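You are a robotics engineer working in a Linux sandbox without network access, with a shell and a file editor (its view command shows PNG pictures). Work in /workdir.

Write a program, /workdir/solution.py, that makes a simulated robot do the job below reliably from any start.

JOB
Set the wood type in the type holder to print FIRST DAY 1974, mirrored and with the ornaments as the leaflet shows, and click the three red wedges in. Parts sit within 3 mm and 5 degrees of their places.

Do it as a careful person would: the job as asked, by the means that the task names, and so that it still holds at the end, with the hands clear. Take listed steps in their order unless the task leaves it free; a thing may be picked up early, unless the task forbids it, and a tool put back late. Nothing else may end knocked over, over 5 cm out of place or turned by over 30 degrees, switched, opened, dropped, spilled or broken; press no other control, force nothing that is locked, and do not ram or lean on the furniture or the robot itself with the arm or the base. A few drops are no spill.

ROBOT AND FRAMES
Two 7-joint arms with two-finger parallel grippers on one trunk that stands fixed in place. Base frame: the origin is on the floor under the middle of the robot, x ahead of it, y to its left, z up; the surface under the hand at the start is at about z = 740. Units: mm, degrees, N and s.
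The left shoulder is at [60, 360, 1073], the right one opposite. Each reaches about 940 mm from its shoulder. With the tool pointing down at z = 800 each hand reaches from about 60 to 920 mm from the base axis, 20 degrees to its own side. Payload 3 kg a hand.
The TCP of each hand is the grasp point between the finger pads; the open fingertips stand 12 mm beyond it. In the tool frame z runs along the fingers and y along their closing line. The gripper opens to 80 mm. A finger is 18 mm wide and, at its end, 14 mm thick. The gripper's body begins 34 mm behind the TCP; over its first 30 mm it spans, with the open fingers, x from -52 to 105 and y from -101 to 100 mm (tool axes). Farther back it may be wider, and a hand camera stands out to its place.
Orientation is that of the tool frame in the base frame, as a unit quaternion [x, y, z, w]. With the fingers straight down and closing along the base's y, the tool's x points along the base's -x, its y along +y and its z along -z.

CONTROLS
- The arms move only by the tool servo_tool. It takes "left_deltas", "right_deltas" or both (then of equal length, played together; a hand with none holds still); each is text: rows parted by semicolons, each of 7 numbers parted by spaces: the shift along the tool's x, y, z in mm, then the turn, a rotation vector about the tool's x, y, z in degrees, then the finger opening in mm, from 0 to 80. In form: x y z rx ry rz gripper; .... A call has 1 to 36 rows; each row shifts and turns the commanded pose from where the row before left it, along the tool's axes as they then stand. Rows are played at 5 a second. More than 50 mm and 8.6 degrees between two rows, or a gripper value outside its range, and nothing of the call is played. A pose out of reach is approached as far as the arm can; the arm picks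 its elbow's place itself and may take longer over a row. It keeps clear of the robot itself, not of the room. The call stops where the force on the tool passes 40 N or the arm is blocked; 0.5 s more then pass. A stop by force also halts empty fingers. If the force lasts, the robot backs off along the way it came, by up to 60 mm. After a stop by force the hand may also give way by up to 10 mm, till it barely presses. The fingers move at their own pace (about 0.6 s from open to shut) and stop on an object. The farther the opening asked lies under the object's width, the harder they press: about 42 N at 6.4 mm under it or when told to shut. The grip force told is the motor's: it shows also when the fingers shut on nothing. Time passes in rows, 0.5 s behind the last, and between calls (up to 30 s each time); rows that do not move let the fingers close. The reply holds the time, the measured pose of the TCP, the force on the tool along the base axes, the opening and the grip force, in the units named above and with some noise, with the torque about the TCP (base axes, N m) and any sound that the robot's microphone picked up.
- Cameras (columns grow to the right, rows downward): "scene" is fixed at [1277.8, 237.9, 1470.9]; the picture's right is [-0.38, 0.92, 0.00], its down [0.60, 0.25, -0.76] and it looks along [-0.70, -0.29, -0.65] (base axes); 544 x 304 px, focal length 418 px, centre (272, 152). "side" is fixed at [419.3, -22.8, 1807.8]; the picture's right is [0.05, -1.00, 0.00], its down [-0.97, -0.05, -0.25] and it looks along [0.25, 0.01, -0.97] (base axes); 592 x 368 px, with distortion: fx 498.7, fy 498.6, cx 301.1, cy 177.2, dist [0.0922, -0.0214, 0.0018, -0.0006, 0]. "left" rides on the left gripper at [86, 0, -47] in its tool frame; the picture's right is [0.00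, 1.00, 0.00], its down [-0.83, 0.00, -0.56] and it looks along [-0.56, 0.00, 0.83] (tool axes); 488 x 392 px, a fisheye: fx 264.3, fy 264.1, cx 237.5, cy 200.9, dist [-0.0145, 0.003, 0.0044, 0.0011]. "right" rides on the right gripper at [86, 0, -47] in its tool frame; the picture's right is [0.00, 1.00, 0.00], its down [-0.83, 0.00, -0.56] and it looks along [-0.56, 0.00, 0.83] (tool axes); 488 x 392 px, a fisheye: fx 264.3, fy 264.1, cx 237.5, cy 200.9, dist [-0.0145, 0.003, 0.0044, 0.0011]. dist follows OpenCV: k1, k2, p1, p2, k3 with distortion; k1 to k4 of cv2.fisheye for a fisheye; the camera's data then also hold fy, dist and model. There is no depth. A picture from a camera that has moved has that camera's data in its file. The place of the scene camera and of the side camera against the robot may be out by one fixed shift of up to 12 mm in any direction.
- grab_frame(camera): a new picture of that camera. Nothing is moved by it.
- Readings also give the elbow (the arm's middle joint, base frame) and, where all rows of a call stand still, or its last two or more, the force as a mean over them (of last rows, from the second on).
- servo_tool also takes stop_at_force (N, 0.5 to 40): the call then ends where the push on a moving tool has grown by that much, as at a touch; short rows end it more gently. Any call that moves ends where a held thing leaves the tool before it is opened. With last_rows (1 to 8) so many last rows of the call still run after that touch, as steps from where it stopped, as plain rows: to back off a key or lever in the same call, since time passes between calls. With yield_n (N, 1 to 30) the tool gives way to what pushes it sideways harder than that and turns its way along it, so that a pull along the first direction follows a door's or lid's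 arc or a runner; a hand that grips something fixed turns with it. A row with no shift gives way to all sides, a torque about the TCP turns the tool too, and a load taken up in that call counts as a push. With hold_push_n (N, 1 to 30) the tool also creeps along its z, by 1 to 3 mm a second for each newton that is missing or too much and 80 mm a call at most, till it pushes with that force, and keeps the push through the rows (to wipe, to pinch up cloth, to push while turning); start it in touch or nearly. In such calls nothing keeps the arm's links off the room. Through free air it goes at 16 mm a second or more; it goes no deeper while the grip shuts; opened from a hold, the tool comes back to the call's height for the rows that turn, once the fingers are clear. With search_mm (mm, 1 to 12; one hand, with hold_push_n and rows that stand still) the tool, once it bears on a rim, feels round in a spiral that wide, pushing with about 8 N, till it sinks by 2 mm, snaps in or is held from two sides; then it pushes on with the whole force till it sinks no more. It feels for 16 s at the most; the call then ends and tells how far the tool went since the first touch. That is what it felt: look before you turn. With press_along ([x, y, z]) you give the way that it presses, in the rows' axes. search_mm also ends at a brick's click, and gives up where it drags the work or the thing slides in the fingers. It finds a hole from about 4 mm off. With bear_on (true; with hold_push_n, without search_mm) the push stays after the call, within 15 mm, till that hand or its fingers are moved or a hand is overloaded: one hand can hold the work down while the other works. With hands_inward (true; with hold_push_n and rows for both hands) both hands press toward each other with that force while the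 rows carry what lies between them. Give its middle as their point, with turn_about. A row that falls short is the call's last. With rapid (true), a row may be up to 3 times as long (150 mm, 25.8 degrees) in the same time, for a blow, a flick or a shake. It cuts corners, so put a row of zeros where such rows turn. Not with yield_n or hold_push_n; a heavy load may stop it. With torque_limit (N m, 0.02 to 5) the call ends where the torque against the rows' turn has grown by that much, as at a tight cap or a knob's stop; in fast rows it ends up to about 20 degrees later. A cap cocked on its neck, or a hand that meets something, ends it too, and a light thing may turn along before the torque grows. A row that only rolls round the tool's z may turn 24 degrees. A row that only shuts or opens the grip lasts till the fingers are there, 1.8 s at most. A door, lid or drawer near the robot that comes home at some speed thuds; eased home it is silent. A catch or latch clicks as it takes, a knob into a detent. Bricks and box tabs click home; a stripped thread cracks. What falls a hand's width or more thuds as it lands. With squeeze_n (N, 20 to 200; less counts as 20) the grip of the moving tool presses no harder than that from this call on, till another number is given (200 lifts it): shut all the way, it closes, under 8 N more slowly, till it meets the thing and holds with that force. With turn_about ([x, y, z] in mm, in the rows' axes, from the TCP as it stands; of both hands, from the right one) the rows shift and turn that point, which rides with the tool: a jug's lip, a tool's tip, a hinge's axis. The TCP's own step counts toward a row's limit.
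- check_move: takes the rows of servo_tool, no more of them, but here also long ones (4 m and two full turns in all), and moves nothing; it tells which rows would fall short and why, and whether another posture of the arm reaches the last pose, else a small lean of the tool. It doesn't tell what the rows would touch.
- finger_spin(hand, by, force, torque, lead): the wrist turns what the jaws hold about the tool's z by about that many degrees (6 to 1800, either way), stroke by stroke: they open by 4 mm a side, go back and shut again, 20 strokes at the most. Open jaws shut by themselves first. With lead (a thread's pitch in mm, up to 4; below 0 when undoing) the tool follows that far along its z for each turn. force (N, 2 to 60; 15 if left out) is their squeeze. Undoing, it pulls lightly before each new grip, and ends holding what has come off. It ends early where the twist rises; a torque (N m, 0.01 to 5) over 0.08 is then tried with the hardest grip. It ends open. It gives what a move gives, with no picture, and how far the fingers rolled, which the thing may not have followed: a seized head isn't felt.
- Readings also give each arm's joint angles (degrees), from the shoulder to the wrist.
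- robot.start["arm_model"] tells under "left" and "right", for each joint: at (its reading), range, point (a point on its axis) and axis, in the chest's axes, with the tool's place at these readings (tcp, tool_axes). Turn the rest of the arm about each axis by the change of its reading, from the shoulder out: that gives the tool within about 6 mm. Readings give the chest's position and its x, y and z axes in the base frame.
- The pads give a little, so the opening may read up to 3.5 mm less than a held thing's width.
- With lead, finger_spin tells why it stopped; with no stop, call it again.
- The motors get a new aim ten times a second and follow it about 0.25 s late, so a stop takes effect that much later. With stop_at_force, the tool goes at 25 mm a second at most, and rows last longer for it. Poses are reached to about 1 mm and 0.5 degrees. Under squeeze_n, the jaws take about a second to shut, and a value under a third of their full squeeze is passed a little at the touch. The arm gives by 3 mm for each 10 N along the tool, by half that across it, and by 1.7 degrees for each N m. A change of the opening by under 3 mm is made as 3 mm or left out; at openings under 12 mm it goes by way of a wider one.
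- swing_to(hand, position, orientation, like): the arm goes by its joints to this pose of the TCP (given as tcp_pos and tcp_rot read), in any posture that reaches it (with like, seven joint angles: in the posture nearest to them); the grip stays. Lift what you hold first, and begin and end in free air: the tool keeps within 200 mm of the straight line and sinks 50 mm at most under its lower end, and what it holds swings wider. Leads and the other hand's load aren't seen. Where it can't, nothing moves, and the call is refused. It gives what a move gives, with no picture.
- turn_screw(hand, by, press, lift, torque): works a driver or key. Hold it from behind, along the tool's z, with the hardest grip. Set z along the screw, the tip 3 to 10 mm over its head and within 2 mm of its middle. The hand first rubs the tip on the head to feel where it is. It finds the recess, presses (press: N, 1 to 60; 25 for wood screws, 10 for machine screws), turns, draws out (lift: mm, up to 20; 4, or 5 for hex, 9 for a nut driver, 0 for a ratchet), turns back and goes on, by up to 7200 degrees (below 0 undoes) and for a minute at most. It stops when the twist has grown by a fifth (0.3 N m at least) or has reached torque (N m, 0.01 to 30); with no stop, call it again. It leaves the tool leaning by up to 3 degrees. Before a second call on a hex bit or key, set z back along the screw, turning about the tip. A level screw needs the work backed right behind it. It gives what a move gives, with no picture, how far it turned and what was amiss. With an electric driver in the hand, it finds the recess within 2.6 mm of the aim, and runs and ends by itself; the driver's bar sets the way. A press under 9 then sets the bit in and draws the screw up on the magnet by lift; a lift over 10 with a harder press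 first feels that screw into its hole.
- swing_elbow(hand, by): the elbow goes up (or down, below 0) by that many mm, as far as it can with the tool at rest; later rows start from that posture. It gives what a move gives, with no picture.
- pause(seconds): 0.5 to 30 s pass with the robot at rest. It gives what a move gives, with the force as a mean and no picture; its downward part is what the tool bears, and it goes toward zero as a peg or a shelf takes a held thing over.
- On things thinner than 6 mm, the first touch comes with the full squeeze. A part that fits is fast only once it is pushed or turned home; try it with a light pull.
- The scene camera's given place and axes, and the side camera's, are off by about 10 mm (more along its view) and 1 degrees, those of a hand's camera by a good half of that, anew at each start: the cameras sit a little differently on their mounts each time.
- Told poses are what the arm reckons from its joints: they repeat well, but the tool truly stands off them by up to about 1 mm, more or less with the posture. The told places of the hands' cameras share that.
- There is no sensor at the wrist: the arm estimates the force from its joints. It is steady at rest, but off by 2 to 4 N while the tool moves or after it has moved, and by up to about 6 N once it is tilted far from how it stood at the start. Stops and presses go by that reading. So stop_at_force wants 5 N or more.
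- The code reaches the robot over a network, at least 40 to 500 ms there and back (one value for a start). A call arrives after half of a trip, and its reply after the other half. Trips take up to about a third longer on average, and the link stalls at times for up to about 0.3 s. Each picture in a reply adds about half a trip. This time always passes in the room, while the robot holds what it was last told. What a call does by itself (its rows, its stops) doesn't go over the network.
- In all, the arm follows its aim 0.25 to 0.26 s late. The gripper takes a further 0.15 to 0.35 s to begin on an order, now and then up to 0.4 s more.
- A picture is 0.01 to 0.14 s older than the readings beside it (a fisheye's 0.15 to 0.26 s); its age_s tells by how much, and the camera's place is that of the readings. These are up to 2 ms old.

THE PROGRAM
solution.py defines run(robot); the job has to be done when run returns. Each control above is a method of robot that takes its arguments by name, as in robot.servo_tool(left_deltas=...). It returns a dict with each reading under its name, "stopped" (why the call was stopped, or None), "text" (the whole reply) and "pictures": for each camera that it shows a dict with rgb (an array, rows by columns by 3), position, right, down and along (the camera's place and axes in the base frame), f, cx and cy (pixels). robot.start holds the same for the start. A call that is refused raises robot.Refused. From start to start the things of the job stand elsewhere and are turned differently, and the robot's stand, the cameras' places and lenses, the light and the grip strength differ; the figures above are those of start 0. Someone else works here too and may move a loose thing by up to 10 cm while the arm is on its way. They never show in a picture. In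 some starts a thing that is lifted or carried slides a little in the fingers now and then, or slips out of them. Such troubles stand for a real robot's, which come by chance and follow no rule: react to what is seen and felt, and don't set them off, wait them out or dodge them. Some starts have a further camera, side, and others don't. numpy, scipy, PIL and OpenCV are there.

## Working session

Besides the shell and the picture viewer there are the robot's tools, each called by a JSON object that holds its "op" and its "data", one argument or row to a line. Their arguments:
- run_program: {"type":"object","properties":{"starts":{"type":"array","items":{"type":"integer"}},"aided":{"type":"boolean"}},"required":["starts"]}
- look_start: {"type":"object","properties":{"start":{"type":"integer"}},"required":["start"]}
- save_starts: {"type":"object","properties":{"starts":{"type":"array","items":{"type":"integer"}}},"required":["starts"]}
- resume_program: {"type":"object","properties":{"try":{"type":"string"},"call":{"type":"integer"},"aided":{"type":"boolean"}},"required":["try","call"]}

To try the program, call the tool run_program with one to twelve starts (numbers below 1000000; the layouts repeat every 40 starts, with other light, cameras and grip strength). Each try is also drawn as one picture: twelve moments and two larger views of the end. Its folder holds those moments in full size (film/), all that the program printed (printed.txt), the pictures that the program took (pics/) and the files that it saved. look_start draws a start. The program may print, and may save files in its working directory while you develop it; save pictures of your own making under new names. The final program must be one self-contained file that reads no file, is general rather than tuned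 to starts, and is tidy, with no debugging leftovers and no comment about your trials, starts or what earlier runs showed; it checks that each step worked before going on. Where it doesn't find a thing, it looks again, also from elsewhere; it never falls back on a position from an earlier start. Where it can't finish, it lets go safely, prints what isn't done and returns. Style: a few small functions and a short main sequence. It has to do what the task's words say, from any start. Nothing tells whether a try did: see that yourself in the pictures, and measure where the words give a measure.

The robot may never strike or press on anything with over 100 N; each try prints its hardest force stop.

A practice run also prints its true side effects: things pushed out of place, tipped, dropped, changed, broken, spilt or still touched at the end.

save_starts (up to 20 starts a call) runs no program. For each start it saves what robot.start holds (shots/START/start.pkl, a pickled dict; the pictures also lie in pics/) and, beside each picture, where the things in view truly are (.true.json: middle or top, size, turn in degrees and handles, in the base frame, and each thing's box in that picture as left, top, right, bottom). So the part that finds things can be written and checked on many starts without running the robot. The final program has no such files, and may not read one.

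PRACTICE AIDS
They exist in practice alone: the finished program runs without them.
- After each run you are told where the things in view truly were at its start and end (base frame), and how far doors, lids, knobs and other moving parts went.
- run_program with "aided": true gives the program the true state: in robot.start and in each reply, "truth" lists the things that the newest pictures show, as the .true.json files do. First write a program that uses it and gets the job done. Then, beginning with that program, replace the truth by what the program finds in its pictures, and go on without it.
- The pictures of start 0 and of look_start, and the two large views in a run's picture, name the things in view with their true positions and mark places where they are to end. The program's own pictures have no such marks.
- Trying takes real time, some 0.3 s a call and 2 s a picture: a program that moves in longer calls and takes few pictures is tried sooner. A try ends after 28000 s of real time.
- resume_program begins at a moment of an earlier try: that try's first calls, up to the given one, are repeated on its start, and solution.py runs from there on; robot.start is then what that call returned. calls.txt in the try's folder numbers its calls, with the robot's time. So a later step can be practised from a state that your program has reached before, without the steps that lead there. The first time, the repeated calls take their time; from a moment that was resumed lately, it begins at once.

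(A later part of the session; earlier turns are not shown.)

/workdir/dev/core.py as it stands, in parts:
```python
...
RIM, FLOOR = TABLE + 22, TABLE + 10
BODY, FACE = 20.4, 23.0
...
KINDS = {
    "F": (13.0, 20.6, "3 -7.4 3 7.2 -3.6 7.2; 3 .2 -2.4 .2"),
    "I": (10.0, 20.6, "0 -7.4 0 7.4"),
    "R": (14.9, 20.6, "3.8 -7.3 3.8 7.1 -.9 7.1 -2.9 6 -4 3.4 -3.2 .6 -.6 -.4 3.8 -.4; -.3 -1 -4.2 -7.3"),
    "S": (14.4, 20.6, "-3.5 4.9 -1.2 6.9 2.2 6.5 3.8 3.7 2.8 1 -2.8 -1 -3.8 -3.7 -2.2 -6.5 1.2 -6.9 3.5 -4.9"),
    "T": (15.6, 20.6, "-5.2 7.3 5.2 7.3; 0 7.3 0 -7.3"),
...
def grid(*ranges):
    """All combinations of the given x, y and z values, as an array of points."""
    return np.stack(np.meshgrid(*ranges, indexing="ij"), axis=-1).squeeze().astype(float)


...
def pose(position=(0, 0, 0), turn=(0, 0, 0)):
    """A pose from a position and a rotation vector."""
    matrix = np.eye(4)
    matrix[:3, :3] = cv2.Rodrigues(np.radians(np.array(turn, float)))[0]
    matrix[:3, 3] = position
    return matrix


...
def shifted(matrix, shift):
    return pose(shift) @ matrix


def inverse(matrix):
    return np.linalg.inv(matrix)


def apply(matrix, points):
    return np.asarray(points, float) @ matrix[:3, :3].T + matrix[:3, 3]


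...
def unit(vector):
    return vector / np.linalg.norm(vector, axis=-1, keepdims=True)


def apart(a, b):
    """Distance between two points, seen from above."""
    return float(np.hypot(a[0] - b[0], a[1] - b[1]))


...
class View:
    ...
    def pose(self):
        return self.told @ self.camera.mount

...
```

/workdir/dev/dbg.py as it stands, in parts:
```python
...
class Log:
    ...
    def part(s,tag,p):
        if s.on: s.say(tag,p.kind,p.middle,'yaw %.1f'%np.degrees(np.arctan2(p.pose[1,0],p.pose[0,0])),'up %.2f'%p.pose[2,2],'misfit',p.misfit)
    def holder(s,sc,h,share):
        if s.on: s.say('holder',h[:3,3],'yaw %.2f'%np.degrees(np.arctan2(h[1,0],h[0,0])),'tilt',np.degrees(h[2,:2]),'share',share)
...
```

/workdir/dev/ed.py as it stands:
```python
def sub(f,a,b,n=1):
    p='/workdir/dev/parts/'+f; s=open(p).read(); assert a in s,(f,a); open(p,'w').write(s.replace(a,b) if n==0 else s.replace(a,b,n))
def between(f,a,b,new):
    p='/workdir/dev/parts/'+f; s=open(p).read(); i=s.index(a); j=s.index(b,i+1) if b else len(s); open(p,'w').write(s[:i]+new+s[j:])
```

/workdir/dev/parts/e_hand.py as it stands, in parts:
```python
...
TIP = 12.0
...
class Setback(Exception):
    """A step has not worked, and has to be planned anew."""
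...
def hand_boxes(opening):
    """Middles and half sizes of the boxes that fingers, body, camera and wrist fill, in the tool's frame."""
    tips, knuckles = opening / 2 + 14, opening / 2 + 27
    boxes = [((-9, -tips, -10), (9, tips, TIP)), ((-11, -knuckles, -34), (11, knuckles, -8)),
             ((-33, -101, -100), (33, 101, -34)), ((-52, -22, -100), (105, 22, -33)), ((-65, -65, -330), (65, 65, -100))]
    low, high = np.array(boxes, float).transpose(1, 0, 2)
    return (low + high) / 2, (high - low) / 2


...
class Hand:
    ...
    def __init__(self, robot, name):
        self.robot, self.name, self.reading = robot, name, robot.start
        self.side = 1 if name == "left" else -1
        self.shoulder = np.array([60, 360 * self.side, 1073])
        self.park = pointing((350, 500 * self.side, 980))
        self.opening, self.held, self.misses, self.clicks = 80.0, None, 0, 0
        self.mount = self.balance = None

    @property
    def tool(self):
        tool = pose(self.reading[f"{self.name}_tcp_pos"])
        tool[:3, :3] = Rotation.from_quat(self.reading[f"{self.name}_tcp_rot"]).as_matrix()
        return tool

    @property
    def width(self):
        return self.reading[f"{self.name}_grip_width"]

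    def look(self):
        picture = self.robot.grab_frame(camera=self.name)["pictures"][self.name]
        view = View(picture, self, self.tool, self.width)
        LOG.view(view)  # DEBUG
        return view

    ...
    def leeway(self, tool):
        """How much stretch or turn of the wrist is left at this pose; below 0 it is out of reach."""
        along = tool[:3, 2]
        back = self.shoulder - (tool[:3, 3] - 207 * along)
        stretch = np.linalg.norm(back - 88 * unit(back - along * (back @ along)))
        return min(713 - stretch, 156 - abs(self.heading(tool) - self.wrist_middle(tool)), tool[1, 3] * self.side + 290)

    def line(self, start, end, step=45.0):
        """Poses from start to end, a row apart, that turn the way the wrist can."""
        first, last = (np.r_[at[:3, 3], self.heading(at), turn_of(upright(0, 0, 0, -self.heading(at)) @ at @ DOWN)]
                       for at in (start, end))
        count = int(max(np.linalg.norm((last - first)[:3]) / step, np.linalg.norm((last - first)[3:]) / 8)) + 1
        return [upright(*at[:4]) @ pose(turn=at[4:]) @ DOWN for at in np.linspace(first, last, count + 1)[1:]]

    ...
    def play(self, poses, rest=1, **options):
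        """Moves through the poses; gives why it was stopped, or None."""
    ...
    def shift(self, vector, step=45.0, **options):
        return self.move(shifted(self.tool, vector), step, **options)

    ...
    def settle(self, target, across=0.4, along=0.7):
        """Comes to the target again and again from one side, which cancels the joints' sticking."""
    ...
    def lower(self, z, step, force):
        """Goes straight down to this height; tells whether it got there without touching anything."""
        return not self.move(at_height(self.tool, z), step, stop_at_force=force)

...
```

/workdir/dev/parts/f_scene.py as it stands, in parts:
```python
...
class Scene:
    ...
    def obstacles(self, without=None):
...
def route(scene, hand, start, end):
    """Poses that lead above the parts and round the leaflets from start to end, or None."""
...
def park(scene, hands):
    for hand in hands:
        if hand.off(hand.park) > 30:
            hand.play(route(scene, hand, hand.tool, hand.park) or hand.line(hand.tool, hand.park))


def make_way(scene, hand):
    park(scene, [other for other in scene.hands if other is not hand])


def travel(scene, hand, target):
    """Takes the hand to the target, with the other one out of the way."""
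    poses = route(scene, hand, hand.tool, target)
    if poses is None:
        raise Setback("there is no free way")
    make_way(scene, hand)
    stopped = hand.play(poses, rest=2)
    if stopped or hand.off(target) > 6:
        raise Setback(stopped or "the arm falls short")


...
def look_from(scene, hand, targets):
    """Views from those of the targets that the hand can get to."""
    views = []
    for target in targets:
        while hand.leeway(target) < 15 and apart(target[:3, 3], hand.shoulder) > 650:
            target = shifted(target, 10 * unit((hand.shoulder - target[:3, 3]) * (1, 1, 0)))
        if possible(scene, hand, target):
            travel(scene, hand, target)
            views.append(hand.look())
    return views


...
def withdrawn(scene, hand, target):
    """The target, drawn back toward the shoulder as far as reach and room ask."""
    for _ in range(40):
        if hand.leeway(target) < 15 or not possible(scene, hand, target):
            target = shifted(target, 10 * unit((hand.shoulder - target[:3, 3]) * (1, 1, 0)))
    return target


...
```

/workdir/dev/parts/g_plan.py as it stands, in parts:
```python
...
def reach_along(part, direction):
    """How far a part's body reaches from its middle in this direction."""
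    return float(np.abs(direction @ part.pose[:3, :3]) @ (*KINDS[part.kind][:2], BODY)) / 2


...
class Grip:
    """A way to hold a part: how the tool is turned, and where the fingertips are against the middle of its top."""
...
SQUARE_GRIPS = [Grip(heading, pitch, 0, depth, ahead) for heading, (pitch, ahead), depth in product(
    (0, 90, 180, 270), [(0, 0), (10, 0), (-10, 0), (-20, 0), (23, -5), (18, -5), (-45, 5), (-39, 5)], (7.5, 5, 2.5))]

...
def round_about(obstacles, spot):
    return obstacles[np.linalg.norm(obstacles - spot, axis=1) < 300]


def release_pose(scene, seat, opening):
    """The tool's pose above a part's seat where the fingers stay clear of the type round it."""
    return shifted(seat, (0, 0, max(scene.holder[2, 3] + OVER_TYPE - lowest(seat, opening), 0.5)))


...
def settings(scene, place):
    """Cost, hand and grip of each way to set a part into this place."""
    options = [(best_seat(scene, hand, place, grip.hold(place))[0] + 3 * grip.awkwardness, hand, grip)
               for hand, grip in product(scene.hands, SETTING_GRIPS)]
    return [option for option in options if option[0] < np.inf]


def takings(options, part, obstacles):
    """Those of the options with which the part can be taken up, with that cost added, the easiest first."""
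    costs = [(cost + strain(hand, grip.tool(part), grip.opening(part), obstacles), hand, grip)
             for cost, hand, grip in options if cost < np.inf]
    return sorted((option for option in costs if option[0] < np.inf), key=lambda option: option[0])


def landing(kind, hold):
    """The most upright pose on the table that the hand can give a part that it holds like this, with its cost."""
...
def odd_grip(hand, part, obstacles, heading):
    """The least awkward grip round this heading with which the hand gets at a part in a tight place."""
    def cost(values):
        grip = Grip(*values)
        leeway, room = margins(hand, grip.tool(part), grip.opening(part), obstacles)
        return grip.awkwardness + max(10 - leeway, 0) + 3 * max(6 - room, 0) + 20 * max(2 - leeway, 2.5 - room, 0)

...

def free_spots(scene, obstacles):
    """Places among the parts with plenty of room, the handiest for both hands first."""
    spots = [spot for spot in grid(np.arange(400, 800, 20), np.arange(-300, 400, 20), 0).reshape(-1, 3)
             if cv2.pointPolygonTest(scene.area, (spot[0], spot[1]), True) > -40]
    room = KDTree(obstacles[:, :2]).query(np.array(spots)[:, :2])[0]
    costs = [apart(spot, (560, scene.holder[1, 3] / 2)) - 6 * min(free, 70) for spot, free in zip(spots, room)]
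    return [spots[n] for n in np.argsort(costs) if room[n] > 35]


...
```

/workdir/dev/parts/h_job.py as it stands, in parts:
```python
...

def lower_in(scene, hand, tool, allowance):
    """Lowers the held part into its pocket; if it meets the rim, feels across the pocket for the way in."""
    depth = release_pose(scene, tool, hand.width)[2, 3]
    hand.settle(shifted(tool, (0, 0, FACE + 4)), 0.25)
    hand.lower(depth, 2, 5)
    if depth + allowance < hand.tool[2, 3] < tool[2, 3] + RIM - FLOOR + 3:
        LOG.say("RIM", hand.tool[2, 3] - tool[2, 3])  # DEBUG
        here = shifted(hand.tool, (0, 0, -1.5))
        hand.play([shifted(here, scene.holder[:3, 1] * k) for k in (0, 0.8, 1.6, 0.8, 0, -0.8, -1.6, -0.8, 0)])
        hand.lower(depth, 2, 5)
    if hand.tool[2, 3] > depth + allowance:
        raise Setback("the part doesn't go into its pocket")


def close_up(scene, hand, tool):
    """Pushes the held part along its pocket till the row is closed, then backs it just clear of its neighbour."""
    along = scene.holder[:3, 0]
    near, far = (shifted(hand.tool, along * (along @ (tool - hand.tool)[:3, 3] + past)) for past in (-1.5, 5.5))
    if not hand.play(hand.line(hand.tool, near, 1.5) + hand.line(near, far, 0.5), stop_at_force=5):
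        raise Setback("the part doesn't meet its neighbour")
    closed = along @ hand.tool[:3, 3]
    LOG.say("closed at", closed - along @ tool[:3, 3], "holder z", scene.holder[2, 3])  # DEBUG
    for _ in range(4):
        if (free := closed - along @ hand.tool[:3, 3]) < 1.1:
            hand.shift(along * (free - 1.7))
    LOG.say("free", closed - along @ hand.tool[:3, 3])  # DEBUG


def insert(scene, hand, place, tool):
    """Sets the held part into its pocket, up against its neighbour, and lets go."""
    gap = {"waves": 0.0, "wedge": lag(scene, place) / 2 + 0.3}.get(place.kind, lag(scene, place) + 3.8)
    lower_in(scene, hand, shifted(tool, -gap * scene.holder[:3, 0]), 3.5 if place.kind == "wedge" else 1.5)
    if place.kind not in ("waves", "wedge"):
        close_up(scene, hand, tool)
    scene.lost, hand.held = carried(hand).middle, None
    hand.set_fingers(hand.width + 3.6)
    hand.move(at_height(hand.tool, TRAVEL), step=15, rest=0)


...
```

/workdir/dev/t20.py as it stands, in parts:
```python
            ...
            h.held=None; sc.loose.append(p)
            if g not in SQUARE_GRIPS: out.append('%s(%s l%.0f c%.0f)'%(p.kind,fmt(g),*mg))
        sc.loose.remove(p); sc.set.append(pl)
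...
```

View /workdir/view/a.png

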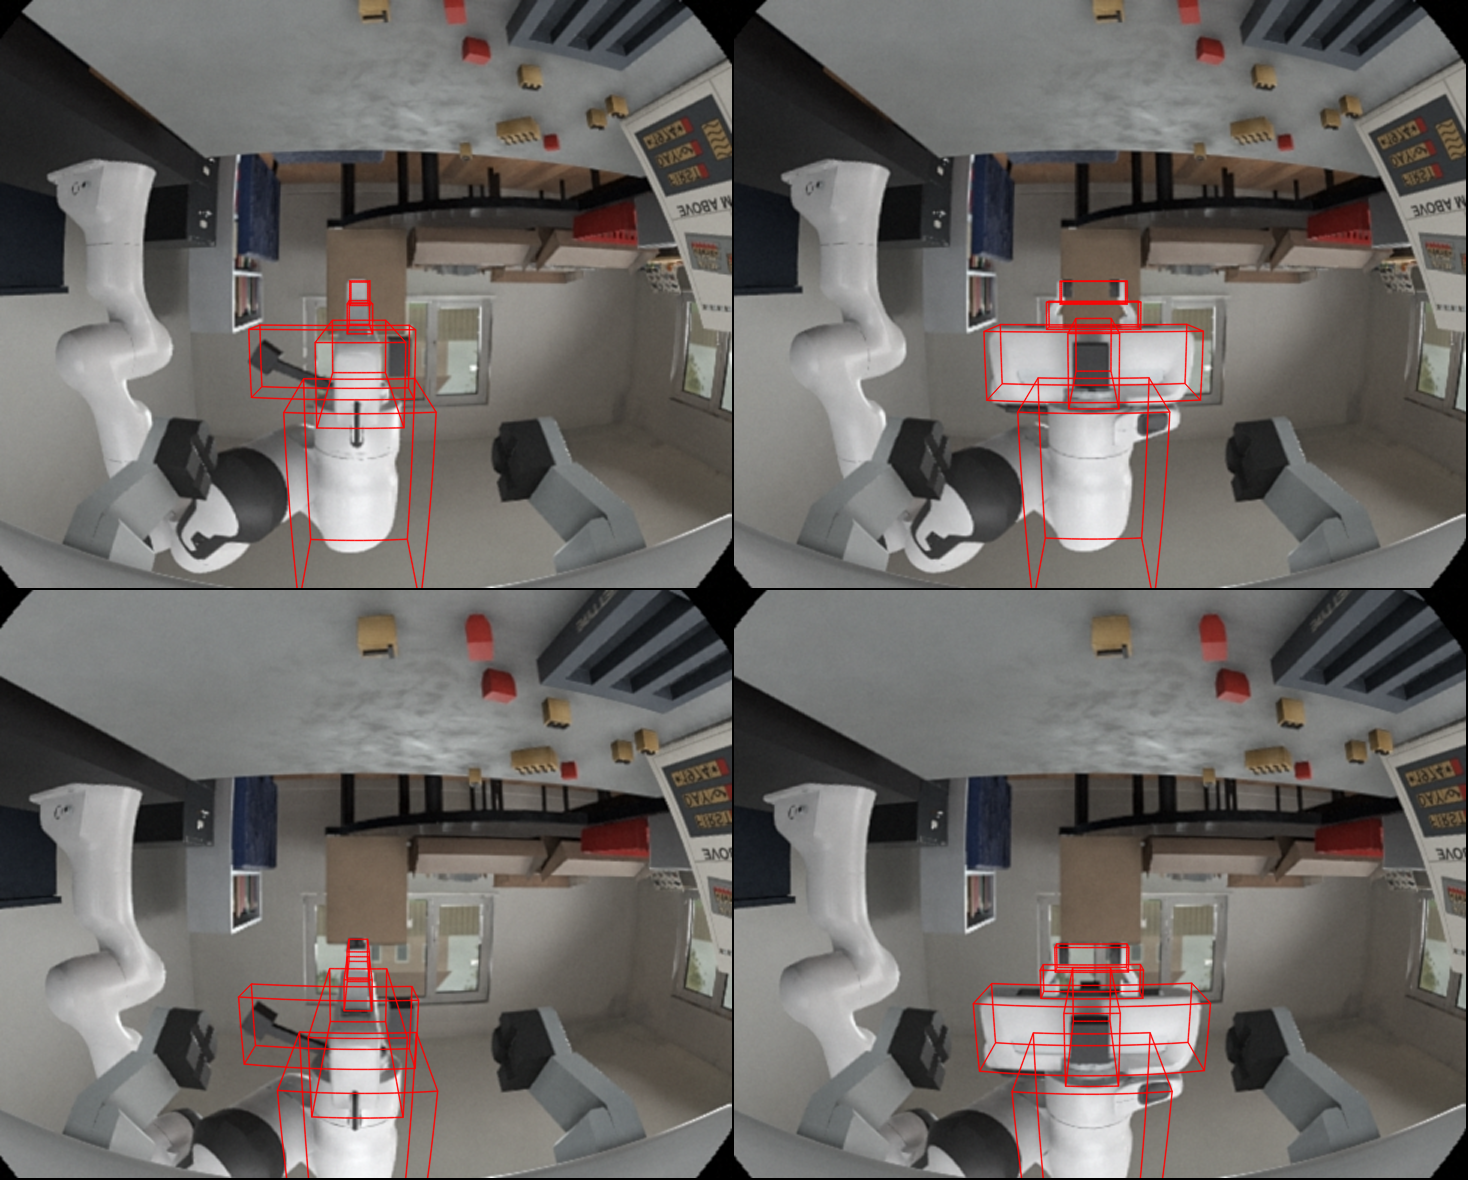

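```bash
cd /workdir/dev; cp -r parts parts_024; cat > p1.py <<'E'
from ed import *
between('e_hand.py','    boxes = [((-9','    low, high = np.array(boxes','''    boxes = [((-9, -tips, -10), (9, tips, TIP)), ((-11, -knuckles, -34), (11, knuckles, -8)),
             ((-24, -101, -70), (24, 101, -34)), ((-33, -101, -140), (33, 101, -64)),
             ((0, -22, -100), (105, 22, -33)), ((-52, -20, -100), (0, 20, -46)), ((-55, -55, -330), (55, 55, -100))]
''')
sub('e_hand.py','min(713 - stretch','min(718 - stretch')
sub('e_hand.py','''    def line(self, start''','''    def raise_elbow(self):
        """Swings the elbow back up if it has drifted to the side, where it shortens the reach."""
        wrist, elbow = apply(self.tool, (0, 0, -207)), self.reading[f"{self.name}_elbow"]
        if abs(unit(np.cross(wrist - self.shoulder, elbow - self.shoulder))[2]) > 0.55:
            with suppress(self.robot.Refused):
                self.reading = self.robot.swing_elbow(hand=self.name, by=250)
                LOG.say("elbow", elbow, self.reading[f"{self.name}_elbow"])  # DEBUG

    def line(self, start''')
sub('f_scene.py','''def make_way(scene, hand):
    park(scene, [other for other in scene.hands if other is not hand])
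''','''def make_way(scene, hand):
    park(scene, [other for other in scene.hands if other is not hand])
    hand.raise_elbow()
''')
sub('f_scene.py','''    poses = route(scene, hand, hand.tool, target)
    if poses is None:
        raise Setback("there is no free way")
    make_way(scene, hand)
''','''    make_way(scene, hand)
    poses = route(scene, hand, hand.tool, target)
    if poses is None:
        raise Setback("there is no free way")
''')
sub('f_scene.py','''        while hand.leeway(target) < 15 and''','''        while hand.leeway(target) < 20 and''')
sub('f_scene.py','''        if hand.leeway(target) < 15 or''','''        if hand.leeway(target) < 20 or''')
sub('f_scene.py','''            travel(scene, hand, target)
            views.append(hand.look())
''','''            with suppress(Setback):
                travel(scene, hand, target)
            views.append(hand.look())
''')
between('h_job.py','def lower_in(','def insert(','''def lower_in(scene, hand, tool, allowance):
    """Lowers the held part into its pocket; if it meets the rim, feels round for the way in."""
    depth = release_pose(scene, tool, hand.width)[2, 3]
    hand.settle(shifted(tool, (0, 0, FACE + 4)))
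    for _ in range(3):
        hand.lower(depth, 2, 5)
        height = hand.tool[2, 3]
        if height < depth + allowance:
            return
        if abs(height - tool[2, 3] - (RIM - FLOOR)) < 2:
            LOG.say("RIM", height - tool[2, 3])  # DEBUG
            hand.play([hand.tool], hold_push_n=6, search_mm=3)
            if hand.tool[2, 3] > height - 2:
                break
    raise Setback("the part doesn't go into its pocket")


def close_up(scene, hand, tool):
    """Pushes the held part along its pocket till the row is closed, then backs it just clear of its neighbour."""
    along = scene.holder[:3, 0]
    near, far = (shifted(hand.tool, along * (along @ (tool - hand.tool)[:3, 3] + past)) for past in (-1.5, 5.5))
    hand.play(hand.line(hand.tool, near, 1.5) + hand.line(near, far, 0.5), stop_at_force=5)
    closed = along @ hand.tool[:3, 3]
    LOG.say("closed at", closed - along @ tool[:3, 3], "holder z", scene.holder[2, 3])  # DEBUG
    for _ in range(4):
        if (free := closed - along @ hand.tool[:3, 3]) < 1.1:
            hand.shift(along * (free - 1.7))
    LOG.say("free", closed - along @ hand.tool[:3, 3])  # DEBUG


''')
sub('g_plan.py','''    @property
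    def awkwardness(self):''','''    def bite(self, part):
        """The area that the pads cover of the part's sides, on the side where it is less."""
        hold, size = self.hold(part), np.array([*KINDS[part.kind][:2], BODY])
        axis, steps = np.abs(hold[:3, 1]).argmax(), np.arange(-0.45, 0.5, 0.1)
        sides = np.roll(grid((-0.5, 0.5), steps, steps), axis, axis=-1) * size + (0, 0, BODY / 2)
        x, _, z = np.moveaxis(apply(inverse(hold), sides), -1, 0)
        covered = np.clip(np.minimum(9 - np.abs(x), TIP - z) / 2 + 0.5, 0, 1)
        return covered.mean(axis=(1, 2)).min() * size.prod() / size[axis]

    def cost(self, part):
        return self.awkwardness + (80 / self.bite(part) if self.bite(part) > 24 else np.inf)

    @property
    def awkwardness(self):''')
between('g_plan.py','        return grip.awkwardness + max(10','def free_spots','''        wants = max(12 - leeway, 0) + 3 * max(6 - room, 0) + max(90 - grip.bite(part), 0) / 3
        return grip.awkwardness + wants + 20 * max(2 - leeway, 2.5 - room, 5 - grip.bite(part) / 9, 0)

    aside = max(35 - reach_along(part, unit(part.pose[:3, 0] + part.pose[:3, 1])), 1)
    bounds = [(heading - 45, heading + 45), (-58, 32), (-25, 25), (4.5, 12), (-5, 5), (-aside, aside)]
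    return Grip(*differential_evolution(cost, bounds, maxiter=45, popsize=8, seed=heading, polish=False).x.tolist())


def ways_to_take(scene, part, place):
    """Hands and grips for a part, the best first: those that can set it, then those that can only fetch it."""
    near = round_about(scene.obstacles(without=part), part.middle)
    if part.stands:
        yield from takings(settings(scene, place), part, near)
    costs = {grip: landing(part.kind, grip.hold(part))[0] + grip.cost(part)
             for grip in SQUARE_GRIPS if grip.bite(part) > 45 or not part.stands}
    yield from takings([(costs[grip], hand, grip) for hand, grip in product(scene.hands, costs)], part, near)[:12]
    hands = [hand for hand in scene.hands if apart(hand.shoulder, part.middle) < 990]
    for headings in ((0, 90, 180, 270), (45, 135, 225, 315)):
        grips = [(hand, odd_grip(hand, part, near, heading)) for hand, heading in product(hands, headings)]
        yield from takings([(grip.cost(part), hand, grip) for hand, grip in grips], part, near)


''')
sub('g_plan.py','''[(0, 0), (10, 0), (-10, 0), (-20, 0), (23, -5), (18, -5), (-45, 5), (-39, 5)], (7.5, 5, 2.5))]''','''[(0, 0), (10, 0), (-10, 0), (-20, 0), (23, -3), (18, -3), (-45, 2), (-39, 2)], (7.5, 5, 2.5))]''')
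E
python3 p1.py; sh build.sh; sed -i "s/out.append('%s(%s l%.0f c%.0f)'%(p.kind,fmt(g),\*mg))/out.append('%s(%s l%.0f c%.0f b%.0f)'%(p.kind,fmt(g),*mg,g.bite(p)))/" t20.py; (python3 t20.py $(seq 0 2 39) > /tmp/a.txt 2>&1 &) ; timeout 570 python3 t20.py $(seq 1 2 39) > /tmp/b.txt 2>&1; sleep 5; sort -n /tmp/a.txt /tmp/b.txt
```

```text
0 11 4 3s
1 12 3 2s
2 14 1 2s
3 10 5 63s I(h18 p-21 r0 d6 a0 s0 l12 c6 b95)
4 13 2 3s
5 12 3 2s
6 13 2 40s 1(h12 p0 r-0 d8 a-0 s-0 l16 c6 b91)
7 13 2 3s
8 12 3 2s
9 13 2 3s
10 15 0 1s
11 13 2 3s
12 15 0 1s
13 14 1 2s
14 10 5 3s
15 13 2 3s
16 11 4 26s F(h-10 p-54 r-12 d5 a2 s-1 l1 c2 b38)
17 11 4 3s
18 11 4 4s
19 13 2 2s
20 12 3 3s
21 10 5 3s
22 12 3 3s
23 11 4 4s
24 11 4 3s
25 15 0 1s
26 12 3 2s
27 11 4 3s
28 12 3 4s
29 15 0 1s
30 14 1 2s
31 13 2 2s
32 12 3 2s
33 13 2 31s A(h8 p-39 r-0 d7 a0 s-0 l13 c6 b93)
34 12 3 3s
35 13 2 1s
36 8 7 21s star(h-12 p0 r-0 d9 a0 s0 l12 c7 b164)
37 11 4 2s
38 13 2 3s
39 14 1 1s
```

{"op": "run_program", "data": {
  "starts": [0,11,16,36,6,21]
}}

```text
start 0: the program ran to its end; ended at 1052 s after 530 calls; force stops 0; side effects: none; picture: runs/028_start0/film.png
truly, at the start (base frame, mm): type holder middle [708.0, 3.0, 751.0], turned -91.0 degrees; letter f type middle [584.0, 51.0, 752.0], turned -4.0 degrees; letter i type middle [475.0, 44.0, 752.0], turned -118.0 degrees; letter r type middle [745.0, 303.0, 752.0], turned 5.0 degrees; letter s type middle [566.0, -271.0, 752.0], turned -5.0 degrees; letter t type middle [803.0, 129.0, 752.0], turned -130.0 degrees; letter d type middle [660.0, -381.0, 752.0], turned -9.0 degrees; letter a type middle [777.0, -339.0, 752.0], turned -36.0 degrees; letter y type middle [718.0, 192.0, 752.0], turned -141.0 degrees;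 post horn type middle [870.0, -339.0, 752.0], turned -11.0 degrees; star type middle [658.0, 370.0, 752.0], turned -152.0 degrees; figure one type middle [729.0, -192.0, 752.0], turned 69.0 degrees; figure nine type middle [669.0, 217.0, 752.0], turned 168.0 degrees; figure seven type middle [775.0, 202.0, 752.0], turned 65.0 degrees; figure four type middle [742.0, 147.0, 752.0], turned -80.0 degrees; star type middle [667.0, 162.0, 752.0], turned -108.0 degrees
truly, at the end (base frame, mm): type holder middle [709.0, 3.0, 751.0], turned -90.0 degrees; letter f type middle [742.0, -55.0, 762.0], turned -90.0 degrees; letter i type middle [742.0, -44.0, 762.0], turned -90.0 degrees; letter r type middle [743.0, -31.0, 762.0], turned -91.0 degrees; letter s type middle [743.0, -16.0, 762.0], turned 89.0 degrees; letter t type middle [743.0, -1.0, 762.0], turned -91.0 degrees; letter d type middle [709.0, -60.0, 762.0], turned -90.0 degrees; letter a type middle [709.0, -43.0, 762.0], turned -90.0 degrees; letter y type middle [709.0, -26.0, 762.0], turned -90.0 degrees; post horn type middle [709.0, -2.0, 762.0], turned -90.0 degrees; star type middle [676.0, 8.0, 762.0], turned -90.0 degrees; figure one type middle [675.0, -50.0, 762.0], turned -90.0 degrees; figure nine type middle [675.0, -37.0, 762.0], turned -90.0 degrees; figure seven type middle [675.0, -23.0, 762.0], turned -90.0 degrees; figure four type middle [675.0, -8.0, 762.0], turned -90.0 degrees; star type middle [675.0, -63.0, 762.0], turned -90.0 degrees
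While setting the D: the D has slipped out of the fingers.
The type is set and the three wedges have clicked in.

start 11: the program ran to its end; ended at 951 s after 502 calls; force stops 0; side effects: none; picture: runs/028_start11/film.png
truly, at the start (base frame, mm): type holder middle [664.0, 24.0, 751.0], turned 83.0 degrees; letter f type middle [709.0, 177.0, 752.0], turned 143.0 degrees; letter i type middle [759.0, -110.0, 752.0], turned 69.0 degrees; letter r type middle [510.0, 357.0, 752.0], turned 66.0 degrees; letter s type middle [686.0, -334.0, 752.0], turned 135.0 degrees; letter t type middle [458.0, -38.0, 752.0], turned 78.0 degrees; letter d type middle [722.0, -169.0, 752.0], turned -127.0 degrees; letter a type middle [552.0, -2.0, 752.0], turned 12.0 degrees; letter y type middle [780.0, 78.0, 752.0], turned 126.0 degrees; post horn type middle [575.0, -278.0, 752.0], turned 148.0 degrees; star type middle [584.0, 213.0, 752.0], turned 58.0 degrees; figure one type middle [758.0, -160.0, 752.0], turned 173.0 degrees; figure nine type middle [827.0, 324.0, 752.0], turned 0.0 degrees; figure seven type middle [517.0, 58.0, 752.0], turned 18.0 degrees; figure four type middle [452.0, 167.0, 752.0], turned -122.0 degrees; star type middle [786.0, 127.0, 752.0], turned -80.0 degrees
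truly, at the end (base frame, mm): type holder middle [664.0, 24.0, 751.0], turned 83.0 degrees; letter f type middle [637.0, 86.0, 762.0], turned 83.0 degrees; letter i type middle [636.0, 75.0, 762.0], turned 83.0 degrees; letter r type middle [635.0, 62.0, 762.0], turned 83.0 degrees; letter s type middle [633.0, 48.0, 762.0], turned 83.0 degrees; letter t type middle [631.0, 32.0, 762.0], turned 83.0 degrees; letter d type middle [671.0, 88.0, 762.0], turned 83.0 degrees; letter a type middle [669.0, 71.0, 762.0], turned 83.0 degrees; letter y type middle [668.0, 55.0, 762.0], turned 83.0 degrees; post horn type middle [665.0, 30.0, 762.0], turned 83.0 degrees; star type middle [706.0, 86.0, 762.0], turned 83.0 degrees; figure one type middle [704.0, 72.0, 762.0], turned 83.0 degrees; figure nine type middle [702.0, 60.0, 762.0], turned 83.0 degrees; figure seven type middle [701.0, 46.0, 762.0], turned 83.0 degrees; figure four type middle [699.0, 31.0, 762.0], turned 83.0 degrees; star type middle [697.0, 15.0, 762.0], turned 83.0 degrees
While setting the wedge: the arm falls short.
While setting the wedge: the arm falls short.
The type is set and the three wedges have clicked in.

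start 16: the program ran to its end; ended at 1083 s after 557 calls; force stops 0; side effects: none; picture: runs/028_start16/film.png
truly, at the start (base frame, mm): type holder middle [675.0, 90.0, 751.0], turned -90.0 degrees; letter f type middle [919.0, -168.0, 752.0], turned 40.0 degrees; letter i type middle [625.0, 240.0, 752.0], turned 98.0 degrees; letter r type middle [594.0, 422.0, 752.0], turned -140.0 degrees; letter s type middle [787.0, -83.0, 752.0], turned 90.0 degrees; letter t type middle [513.0, 24.0, 752.0], turned -80.0 degrees; letter d type middle [663.0, -300.0, 752.0], turned -158.0 degrees; letter a type middle [783.0, 121.0, 752.0], turned -66.0 degrees; letter y type middle [561.0, 177.0, 752.0], turned -17.0 degrees; post horn type middle [657.0, 302.0, 752.0], turned 75.0 degrees; star type middle [547.0, 388.0, 752.0], turned -119.0 degrees; figure one type middle [695.0, 225.0, 752.0], turned 100.0 degrees; figure nine type middle [549.0, 334.0, 752.0], turned 47.0 degrees; figure seven type middle [524.0, 108.0, 752.0], turned 142.0 degrees; figure four type middle [511.0, 153.0, 752.0], turned -144.0 degrees; star type middle [737.0, 267.0, 752.0], turned -70.0 degrees
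truly, at the end (base frame, mm): type holder middle [675.0, 90.0, 751.0], turned -90.0 degrees; letter f type middle [709.0, 32.0, 762.0], turned -90.0 degrees; letter i type middle [709.0, 44.0, 762.0], turned 90.0 degrees; letter r type middle [709.0, 57.0, 762.0], turned -90.0 degrees; letter s type middle [709.0, 72.0, 762.0], turned 91.0 degrees; letter t type middle [709.0, 87.0, 762.0], turned -90.0 degrees; letter d type middle [676.0, 26.0, 762.0], turned -90.0 degrees; letter a type middle [676.0, 43.0, 762.0], turned -90.0 degrees; letter y type middle [675.0, 60.0, 762.0], turned -89.0 degrees; post horn type middle [675.0, 85.0, 762.0], turned -90.0 degrees; star type middle [642.0, 23.0, 762.0], turned -90.0 degrees; figure one type middle [642.0, 37.0, 762.0], turned -90.0 degrees; figure nine type middle [642.0, 50.0, 762.0], turned -90.0 degrees; figure seven type middle [642.0, 64.0, 762.0], turned -89.0 degrees; figure four type middle [642.0, 79.0, 762.0], turned -89.0 degrees; star type middle [642.0, 96.0, 762.0], turned -89.0 degrees
While setting the F: there is no room for this grip.
While setting the F: there is no room for this grip.
While setting the F: the F isn't as it was seen before.
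While setting the star: the star has slipped out of the fingers.
While setting the 1: the part has caught on something.
While setting the 1: the 1 has slipped out of the fingers.
Not done: checking the type has failed. Still to be set: []

start 36: the program ran to its end; ended at 996 s after 573 calls; force stops 0; side effects: none; picture: runs/028_start36/film.png
truly, at the start (base frame, mm): type holder middle [756.0, 118.0, 751.0], turned -87.0 degrees; letter f type middle [642.0, 29.0, 752.0], turned -47.0 degrees; letter i type middle [790.0, 244.0, 752.0], turned -118.0 degrees; letter r type middle [595.0, 419.0, 752.0], turned 136.0 degrees; letter s type middle [624.0, 208.0, 752.0], turned 148.0 degrees; letter t type middle [659.0, 139.0, 752.0], turned 92.0 degrees; letter d type middle [693.0, -149.0, 752.0], turned -11.0 degrees; letter a type middle [849.0, -27.0, 752.0], turned -152.0 degrees; letter y type middle [888.0, 397.0, 752.0], turned -13.0 degrees; post horn type middle [532.0, 90.0, 752.0], turned 156.0 degrees; star type middle [816.0, 503.0, 752.0], turned 32.0 degrees; figure one type middle [692.0, 240.0, 752.0], turned -99.0 degrees; figure nine type middle [599.0, 324.0, 752.0], turned 89.0 degrees; figure seven type middle [855.0, 162.0, 752.0], turned 55.0 degrees; figure four type middle [639.0, 278.0, 752.0], turned -129.0 degrees; star type middle [848.0, 307.0, 752.0], turned -124.0 degrees
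truly, at the end (base frame, mm): type holder middle [756.0, 118.0, 751.0], turned -86.0 degrees; letter f type middle [794.0, 62.0, 762.0], turned -86.0 degrees; letter i type middle [793.0, 74.0, 762.0], turned -86.0 degrees; letter r type middle [792.0, 86.0, 762.0], turned -86.0 degrees; letter s type middle [791.0, 101.0, 762.0], turned 94.0 degrees; letter t type middle [790.0, 117.0, 762.0], turned -87.0 degrees; letter d type middle [760.0, 54.0, 762.0], turned -86.0 degrees; letter a type middle [760.0, 72.0, 762.0], turned -86.0 degrees; letter y type middle [759.0, 88.0, 762.0], turned -86.0 degrees; post horn type middle [756.0, 113.0, 762.0], turned -86.0 degrees; star type middle [727.0, 50.0, 762.0], turned -86.0 degrees; figure one type middle [726.0, 63.0, 762.0], turned -86.0 degrees; figure nine type middle [725.0, 76.0, 762.0], turned -86.0 degrees; figure seven type middle [725.0, 90.0, 762.0], turned -86.0 degrees; figure four type middle [724.0, 105.0, 762.0], turned -86.0 degrees; star type middle [722.0, 121.0, 762.0], turned -86.0 degrees
Not done: checking the type has failed. Still to be set: []

start 6: the program ran to its end; ended at 953 s after 511 calls; force stops 0; side effects: none; picture: runs/028_start6/film.png
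truly, at the start (base frame, mm): type holder middle [750.0, 160.0, 751.0], turned -93.0 degrees; letter f type middle [582.0, -23.0, 752.0], turned 50.0 degrees; letter i type middle [756.0, 530.0, 752.0], turned -50.0 degrees; letter r type middle [545.0, 467.0, 752.0], turned -149.0 degrees; letter s type middle [693.0, -225.0, 752.0], turned 115.0 degrees; letter t type middle [714.0, 367.0, 752.0], turned -100.0 degrees; letter d type middle [614.0, 199.0, 752.0], turned -93.0 degrees; letter a type middle [558.0, 130.0, 752.0], turned -44.0 degrees; letter y type middle [620.0, 390.0, 752.0], turned -172.0 degrees; post horn type middle [563.0, 245.0, 752.0], turned -131.0 degrees; star type middle [620.0, 455.0, 752.0], turned -122.0 degrees; figure one type middle [837.0, 262.0, 752.0], turned -36.0 degrees; figure nine type middle [770.0, 444.0, 752.0], turned -151.0 degrees; figure seven type middle [795.0, 357.0, 752.0], turned 91.0 degrees; figure four type middle [821.0, 516.0, 752.0], turned 46.0 degrees; star type middle [774.0, 301.0, 752.0], turned -112.0 degrees
truly, at the end (base frame, mm): type holder middle [751.0, 160.0, 751.0], turned -93.0 degrees; letter f type middle [781.0, 101.0, 762.0], turned -93.0 degrees; letter i type middle [782.0, 112.0, 762.0], turned -93.0 degrees; letter r type middle [783.0, 125.0, 762.0], turned -93.0 degrees; letter s type middle [783.0, 140.0, 762.0], turned 88.0 degrees; letter t type middle [784.0, 155.0, 762.0], turned -92.0 degrees; letter d type middle [747.0, 97.0, 762.0], turned -93.0 degrees; letter a type middle [748.0, 113.0, 762.0], turned -93.0 degrees; letter y type middle [749.0, 130.0, 762.0], turned -92.0 degrees; post horn type middle [751.0, 155.0, 762.0], turned -93.0 degrees; star type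 middle [713.0, 95.0, 762.0], turned -93.0 degrees; figure one type middle [714.0, 109.0, 762.0], turned -93.0 degrees; figure nine type middle [715.0, 122.0, 762.0], turned -92.0 degrees; figure seven type middle [716.0, 136.0, 762.0], turned -92.0 degrees; figure four type middle [716.0, 151.0, 762.0], turned -92.0 degrees; star type middle [717.0, 167.0, 762.0], turned -93.0 degrees
While setting the S: the S isn't as it was seen before.
While setting the star: the star has slipped out of the fingers.
The type is set and the three wedges have clicked in.

start 21: the program ran to its end; ended at 934 s after 529 calls; force stops 0; side effects: none; picture: runs/028_start21/film.png
truly, at the start (base frame, mm): type holder middle [751.0, 75.0, 751.0], turned 97.0 degrees; letter f type middle [586.0, 29.0, 752.0], turned -75.0 degrees; letter i type middle [855.0, 167.0, 752.0], turned 124.0 degrees; letter r type middle [620.0, 283.0, 752.0], turned -105.0 degrees; letter s type middle [519.0, 2.0, 752.0], turned -128.0 degrees; letter t type middle [820.0, 213.0, 752.0], turned -147.0 degrees; letter d type middle [633.0, 103.0, 752.0], turned 99.0 degrees; letter a type middle [841.0, -251.0, 752.0], turned -98.0 degrees; letter y type middle [574.0, 87.0, 752.0], turned -51.0 degrees; post horn type middle [854.0, 27.0, 752.0], turned -154.0 degrees; star type middle [689.0, 336.0, 752.0], turned 8.0 degrees; figure one type middle [456.0, -89.0, 752.0], turned 40.0 degrees; figure nine type middle [812.0, 466.0, 752.0], turned 84.0 degrees; figure seven type middle [624.0, 149.0, 752.0], turned -115.0 degrees; figure four type middle [564.0, 333.0, 752.0], turned -172.0 degrees; star type middle [746.0, 246.0, 752.0], turned -77.0 degrees
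truly, at the end (base frame, mm): type holder middle [751.0, 75.0, 751.0], turned 97.0 degrees; letter f type middle [710.0, 128.0, 762.0], turned 97.0 degrees; letter i type middle [713.0, 116.0, 762.0], turned 97.0 degrees; letter r type middle [714.0, 104.0, 762.0], turned 97.0 degrees; letter s type middle [715.0, 89.0, 762.0], turned -82.0 degrees; letter t type middle [718.0, 74.0, 762.0], turned 97.0 degrees; letter d type middle [743.0, 138.0, 762.0], turned 97.0 degrees; letter a type middle [746.0, 122.0, 762.0], turned 97.0 degrees; letter y type middle [748.0, 105.0, 762.0], turned 97.0 degrees; post horn type middle [751.0, 80.0, 762.0], turned 97.0 degrees; star type middle [776.0, 145.0, 762.0], turned -83.0 degrees; figure one type middle [778.0, 131.0, 762.0], turned 97.0 degrees; figure nine type middle [779.0, 119.0, 762.0], turned 97.0 degrees; figure seven type middle [781.0, 105.0, 762.0], turned 97.0 degrees; figure four type middle [783.0, 90.0, 762.0], turned 97.0 degrees; star type middle [785.0, 73.0, 762.0], turned -82.0 degrees
Not done: checking the type has failed. Still to be set: []
```

```bash
cd /workdir; for s in 16 36 21 0; do echo == $s; grep -E "final" runs/028_start$s/debug.txt | tail -19 | cut -c1-120 | awk '{printf "%s | ", $0} END {print ""}' | sed 's/ *[0-9]* final//g'; tail -60 runs/028_start$s/debug.txt | grep -E "holder|SETBACK|heard" | cut -c1-200; done; grep -c -E "snap" runs/028_*/debug.txt
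```

```text
== 16
 F [ 0.25 -0.37] yaw 1.74 misfit 0.08 | I [-3.1  0. ] yaw 0.00 misfit 9.00 | R [ 0.35 -0.11] yaw -0.17 misfit 0.19 | S [ 0.25 -0.18] yaw 1.79 misfit 0.12 | T [ 0.53 -0.31] yaw 0.27 misfit 0.09 | D [ 0.46 -0.24] yaw -0.74 misfit 0.11 | A [ 0.62 -0.09] yaw 0.24 misfit 0.09 | Y [ 0.98 -0.65] yaw 1.27 misfit 0.09 | horn [ 1.3 -0.5] yaw 0.81 misfit 0.12 | star [-0.12 -0.64] yaw 0.80 misfit 0.08 | 1 [ 0.75 -0.74] yaw 0.18 misfit 0.13 | 9 [ 0.76 -0.5 ] yaw 2.06 misfit 0.12 | 7 [ 1.22 -0.53] yaw 0.13 misfit 0.10 | 4 [ 1.4  -0.29] yaw -0.36 misfit 0.08 | star [ 1.54 -0.26] yaw 0.28 misfit 0.08 | waves [ 0.26 -0.27] yaw -0.37 misfit 0.09 | wedge [-0.07 -0.48] yaw 0.97 misfit 0.04 | wedge [-0.   -0.45] yaw 0.68 misfit 0.05 | wedge [ 0.07 -0.32] yaw -0.30 misfit 0.04 | 
1432 holder [675.15  90.2  762.36] yaw -89.82 tilt [-0.   -0.05] share 0.00
1435 holder [675.45  89.94 762.1 ] yaw -89.75 tilt [ 0. -0.] share 0.96
1445   move r [641.6 116.6 770.3] hd 36 err [ 0.5  1.2 12.9] w 0.0 F [-2.  -2.1  4.4] t 1055.80 {'stop_at_force': 25} ['heard: snap', "stopped in row 24 (right hand): the force on the tool changed by 
1458 holder [675.84  90.06 761.43] yaw -89.78 tilt [-0.01  0.03] share 0.95
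1468 holder [675.48  90.13 761.42] yaw -89.82 tilt [-0.    0.03] share 0.93
== 36
 F [ 0.18 -0.16] yaw 1.40 misfit 0.08 | I [-2.84 -1.31] yaw -0.08 misfit 0.29 | R [0.92 0.06] yaw 0.46 misfit 0.09 | S [1.13 0.02] yaw 0.47 misfit 0.10 | T [ 0.37 -0.02] yaw -0.65 misfit 0.10 | D [ 0.22 -0.63] yaw 0.31 misfit 0.12 | A [0.22 0.11] yaw -1.21 misfit 0.12 | Y [ 0.48 -0.03] yaw 0.56 misfit 0.13 | horn [ 0.75 -0.64] yaw 0.68 misfit 0.12 | star [-0.28 -0.14] yaw 0.19 misfit 0.08 | 1 [ 0.6  -0.56] yaw -0.54 misfit 0.14 | 9 [-1.36  0.86] yaw 4.50 misfit 0.34 | 7 [ 1.19 -0.51] yaw 0.11 misfit 0.10 | 4 [ 1.51 -0.48] yaw -0.46 misfit 0.12 | star [ 1.77 -0.53] yaw -0.02 misfit 0.09 | waves [-0.04 -0.93] yaw 0.33 misfit 0.08 | wedge [ 0.05 -0.37] yaw -0.42 misfit 0.04 | wedge [ 0.16 -0.39] yaw -0.33 misfit 0.05 | wedge [ 0.06 -0.27] yaw 0.16 misfit 0.04 | 
1348 holder search 0.17 756.06 117.48 276
1348 holder [756.06 117.48 762.64] yaw -86.32 tilt [-0.06 -0.05] share 0.00
1351 holder [756.77 117.96 762.17] yaw -86.30 tilt [-0.02  0.04] share 0.97
1360   move l [722.5  142.7  770.35] hd -19 err [ 0.4   0.1  13.65] w 0.0 F [-0.1  1.5  2.9] t 974.50 {'stop_at_force': 25} ['heard: snap', "stopped in row 22 (left hand): the force on the tool change
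1367 holder [757.65 117.22 762.29] yaw -86.26 tilt [0.01 0.03] share 0.98
1378 holder [756.73 118.08 762.11] yaw -86.28 tilt [-0.    0.02] share 0.98
== 21
 F [0.51 0.41] yaw -1.77 misfit 0.19 | I [ 0.63 -0.3 ] yaw 0.11 misfit 0.17 | R [1.01 0.14] yaw -0.06 misfit 0.13 | S [0.18 0.37] yaw -0.22 misfit 0.23 | T [0.78 0.22] yaw 0.48 misfit 0.13 | D [0.75 0.11] yaw -0.05 misfit 0.23 | A [0.98 0.14] yaw 1.11 misfit 0.22 | Y [1.09 0.19] yaw -1.58 misfit 0.28 | horn [ 1.81 -0.01] yaw -0.41 misfit 0.17 | star [0.5 0.2] yaw -0.14 misfit 0.11 | 1 [0.31 0.27] yaw -0.47 misfit 0.25 | 9 [-1.22  1.36] yaw -6.86 misfit 0.37 | 7 [0.28 1.  ] yaw -1.80 misfit 0.30 | 4 [0.8  0.56] yaw -1.09 misfit 0.26 | star [1.85 0.55] yaw 0.70 misfit 0.10 | waves [ 1.97 -0.06] yaw 0.06 misfit 0.11 | wedge [ 1.45 -0.02] yaw 0.99 misfit 0.04 | wedge [1.44 0.11] yaw -0.99 misfit 0.04 | wedge [1.48 0.39] yaw 0.93 misfit 0.04 | 
1268 holder [752.    75.64 762.05] yaw 97.21 tilt [ 0. -0.] share 0.99
1279   move l [788.6   52.8  766.75] hd -83 err [-0.1  -0.3  17.15] w 0.0 F [-1.3  1.8  4.2] t 910.40 {'stop_at_force': 32} ['heard: snap', "stopped in row 27 (left hand): the force on the tool change
1288 holder search 0.27 755.00 75.64 96
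1288 holder [752.    75.64 762.05] yaw 97.21 tilt [ 0. -0.] share 0.00
1288 holder [751.96  74.39 762.7 ] yaw 97.25 tilt [0.02 0.03] share 0.95
1299 holder search 0.28 754.96 74.39 96
1299 holder [751.96  74.39 762.7 ] yaw 97.25 tilt [0.02 0.03] share 0.00
1299 holder [752.05  74.5  762.45] yaw 97.25 tilt [0.01 0.02] share 0.94
== 0
 F [ 0.53 -0.38] yaw -0.01 misfit 0.09 | I [ 0.24 -0.33] yaw 0.50 misfit 0.16 | R [ 0.09 -0.14] yaw -0.73 misfit 0.09 | S [ 0.67 -0.04] yaw -0.19 misfit 0.20 | T [ 0.7  -0.42] yaw 0.17 misfit 0.13 | D [-0.56 -0.24] yaw -0.15 misfit 0.13 | A [-0.4  -0.22] yaw -0.96 misfit 0.21 | Y [-0.3  -0.29] yaw 0.48 misfit 0.11 | horn [ 0.06 -0.8 ] yaw 0.65 misfit 0.12 | star [-0.33 -0.37] yaw 0.85 misfit 0.10 | 1 [ 0.54 -1.03] yaw 0.12 misfit 0.17 | 9 [ 0.6  -0.17] yaw 0.07 misfit 0.14 | 7 [ 1.11 -1.01] yaw -0.14 misfit 0.11 | 4 [ 1.33 -0.39] yaw -0.74 misfit 0.11 | star [ 1.85 -0.28] yaw 0.47 misfit 0.12 | waves [ 0.22 -0.7 ] yaw -0.48 misfit 0.10 | wedge [-0.06 -0.64] yaw 0.27 misfit 0.05 | wedge [-0.28 -0.45] yaw 0.62 misfit 0.06 | wedge [-0.06 -0.35] yaw 0.44 misfit 0.05 | 
1445 holder search 0.21 711.58 3.45 270
1445 holder [708.58   3.45 762.46] yaw -90.47 tilt [-0.05 -0.06] share 0.00
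1449 holder [708.9    2.96 762.01] yaw -90.33 tilt [0.01 0.  ] share 0.98
1455 holder [708.3    3.11 762.27] yaw -90.40 tilt [ 0.   -0.03] share 0.93
1469 holder search 0.21 723.30 99.11 0
1469 holder [708.3    3.11 762.27] yaw -90.40 tilt [ 0.   -0.03] share 0.00
1472 holder [709.23   3.03 761.91] yaw -90.32 tilt [0.   0.01] share 0.94
1483   move r [675.8   31.   770.11] hd 29 err [-0.5   0.   13.59] w 0.0 F [-0.9 -0.7  1.7] t 1032.20 {'stop_at_force': 25} ['heard: snap', "stopped in row 22 (right hand): the force on the tool chang
1496 holder [709.7    1.88 761.91] yaw -90.53 tilt [0.01 0.02] share 0.97
runs/028_start0/debug.txt:3
runs/028_start11/debug.txt:3
runs/028_start16/debug.txt:3
runs/028_start21/debug.txt:3
runs/028_start36/debug.txt:3
runs/028_start6/debug.txt:3
```

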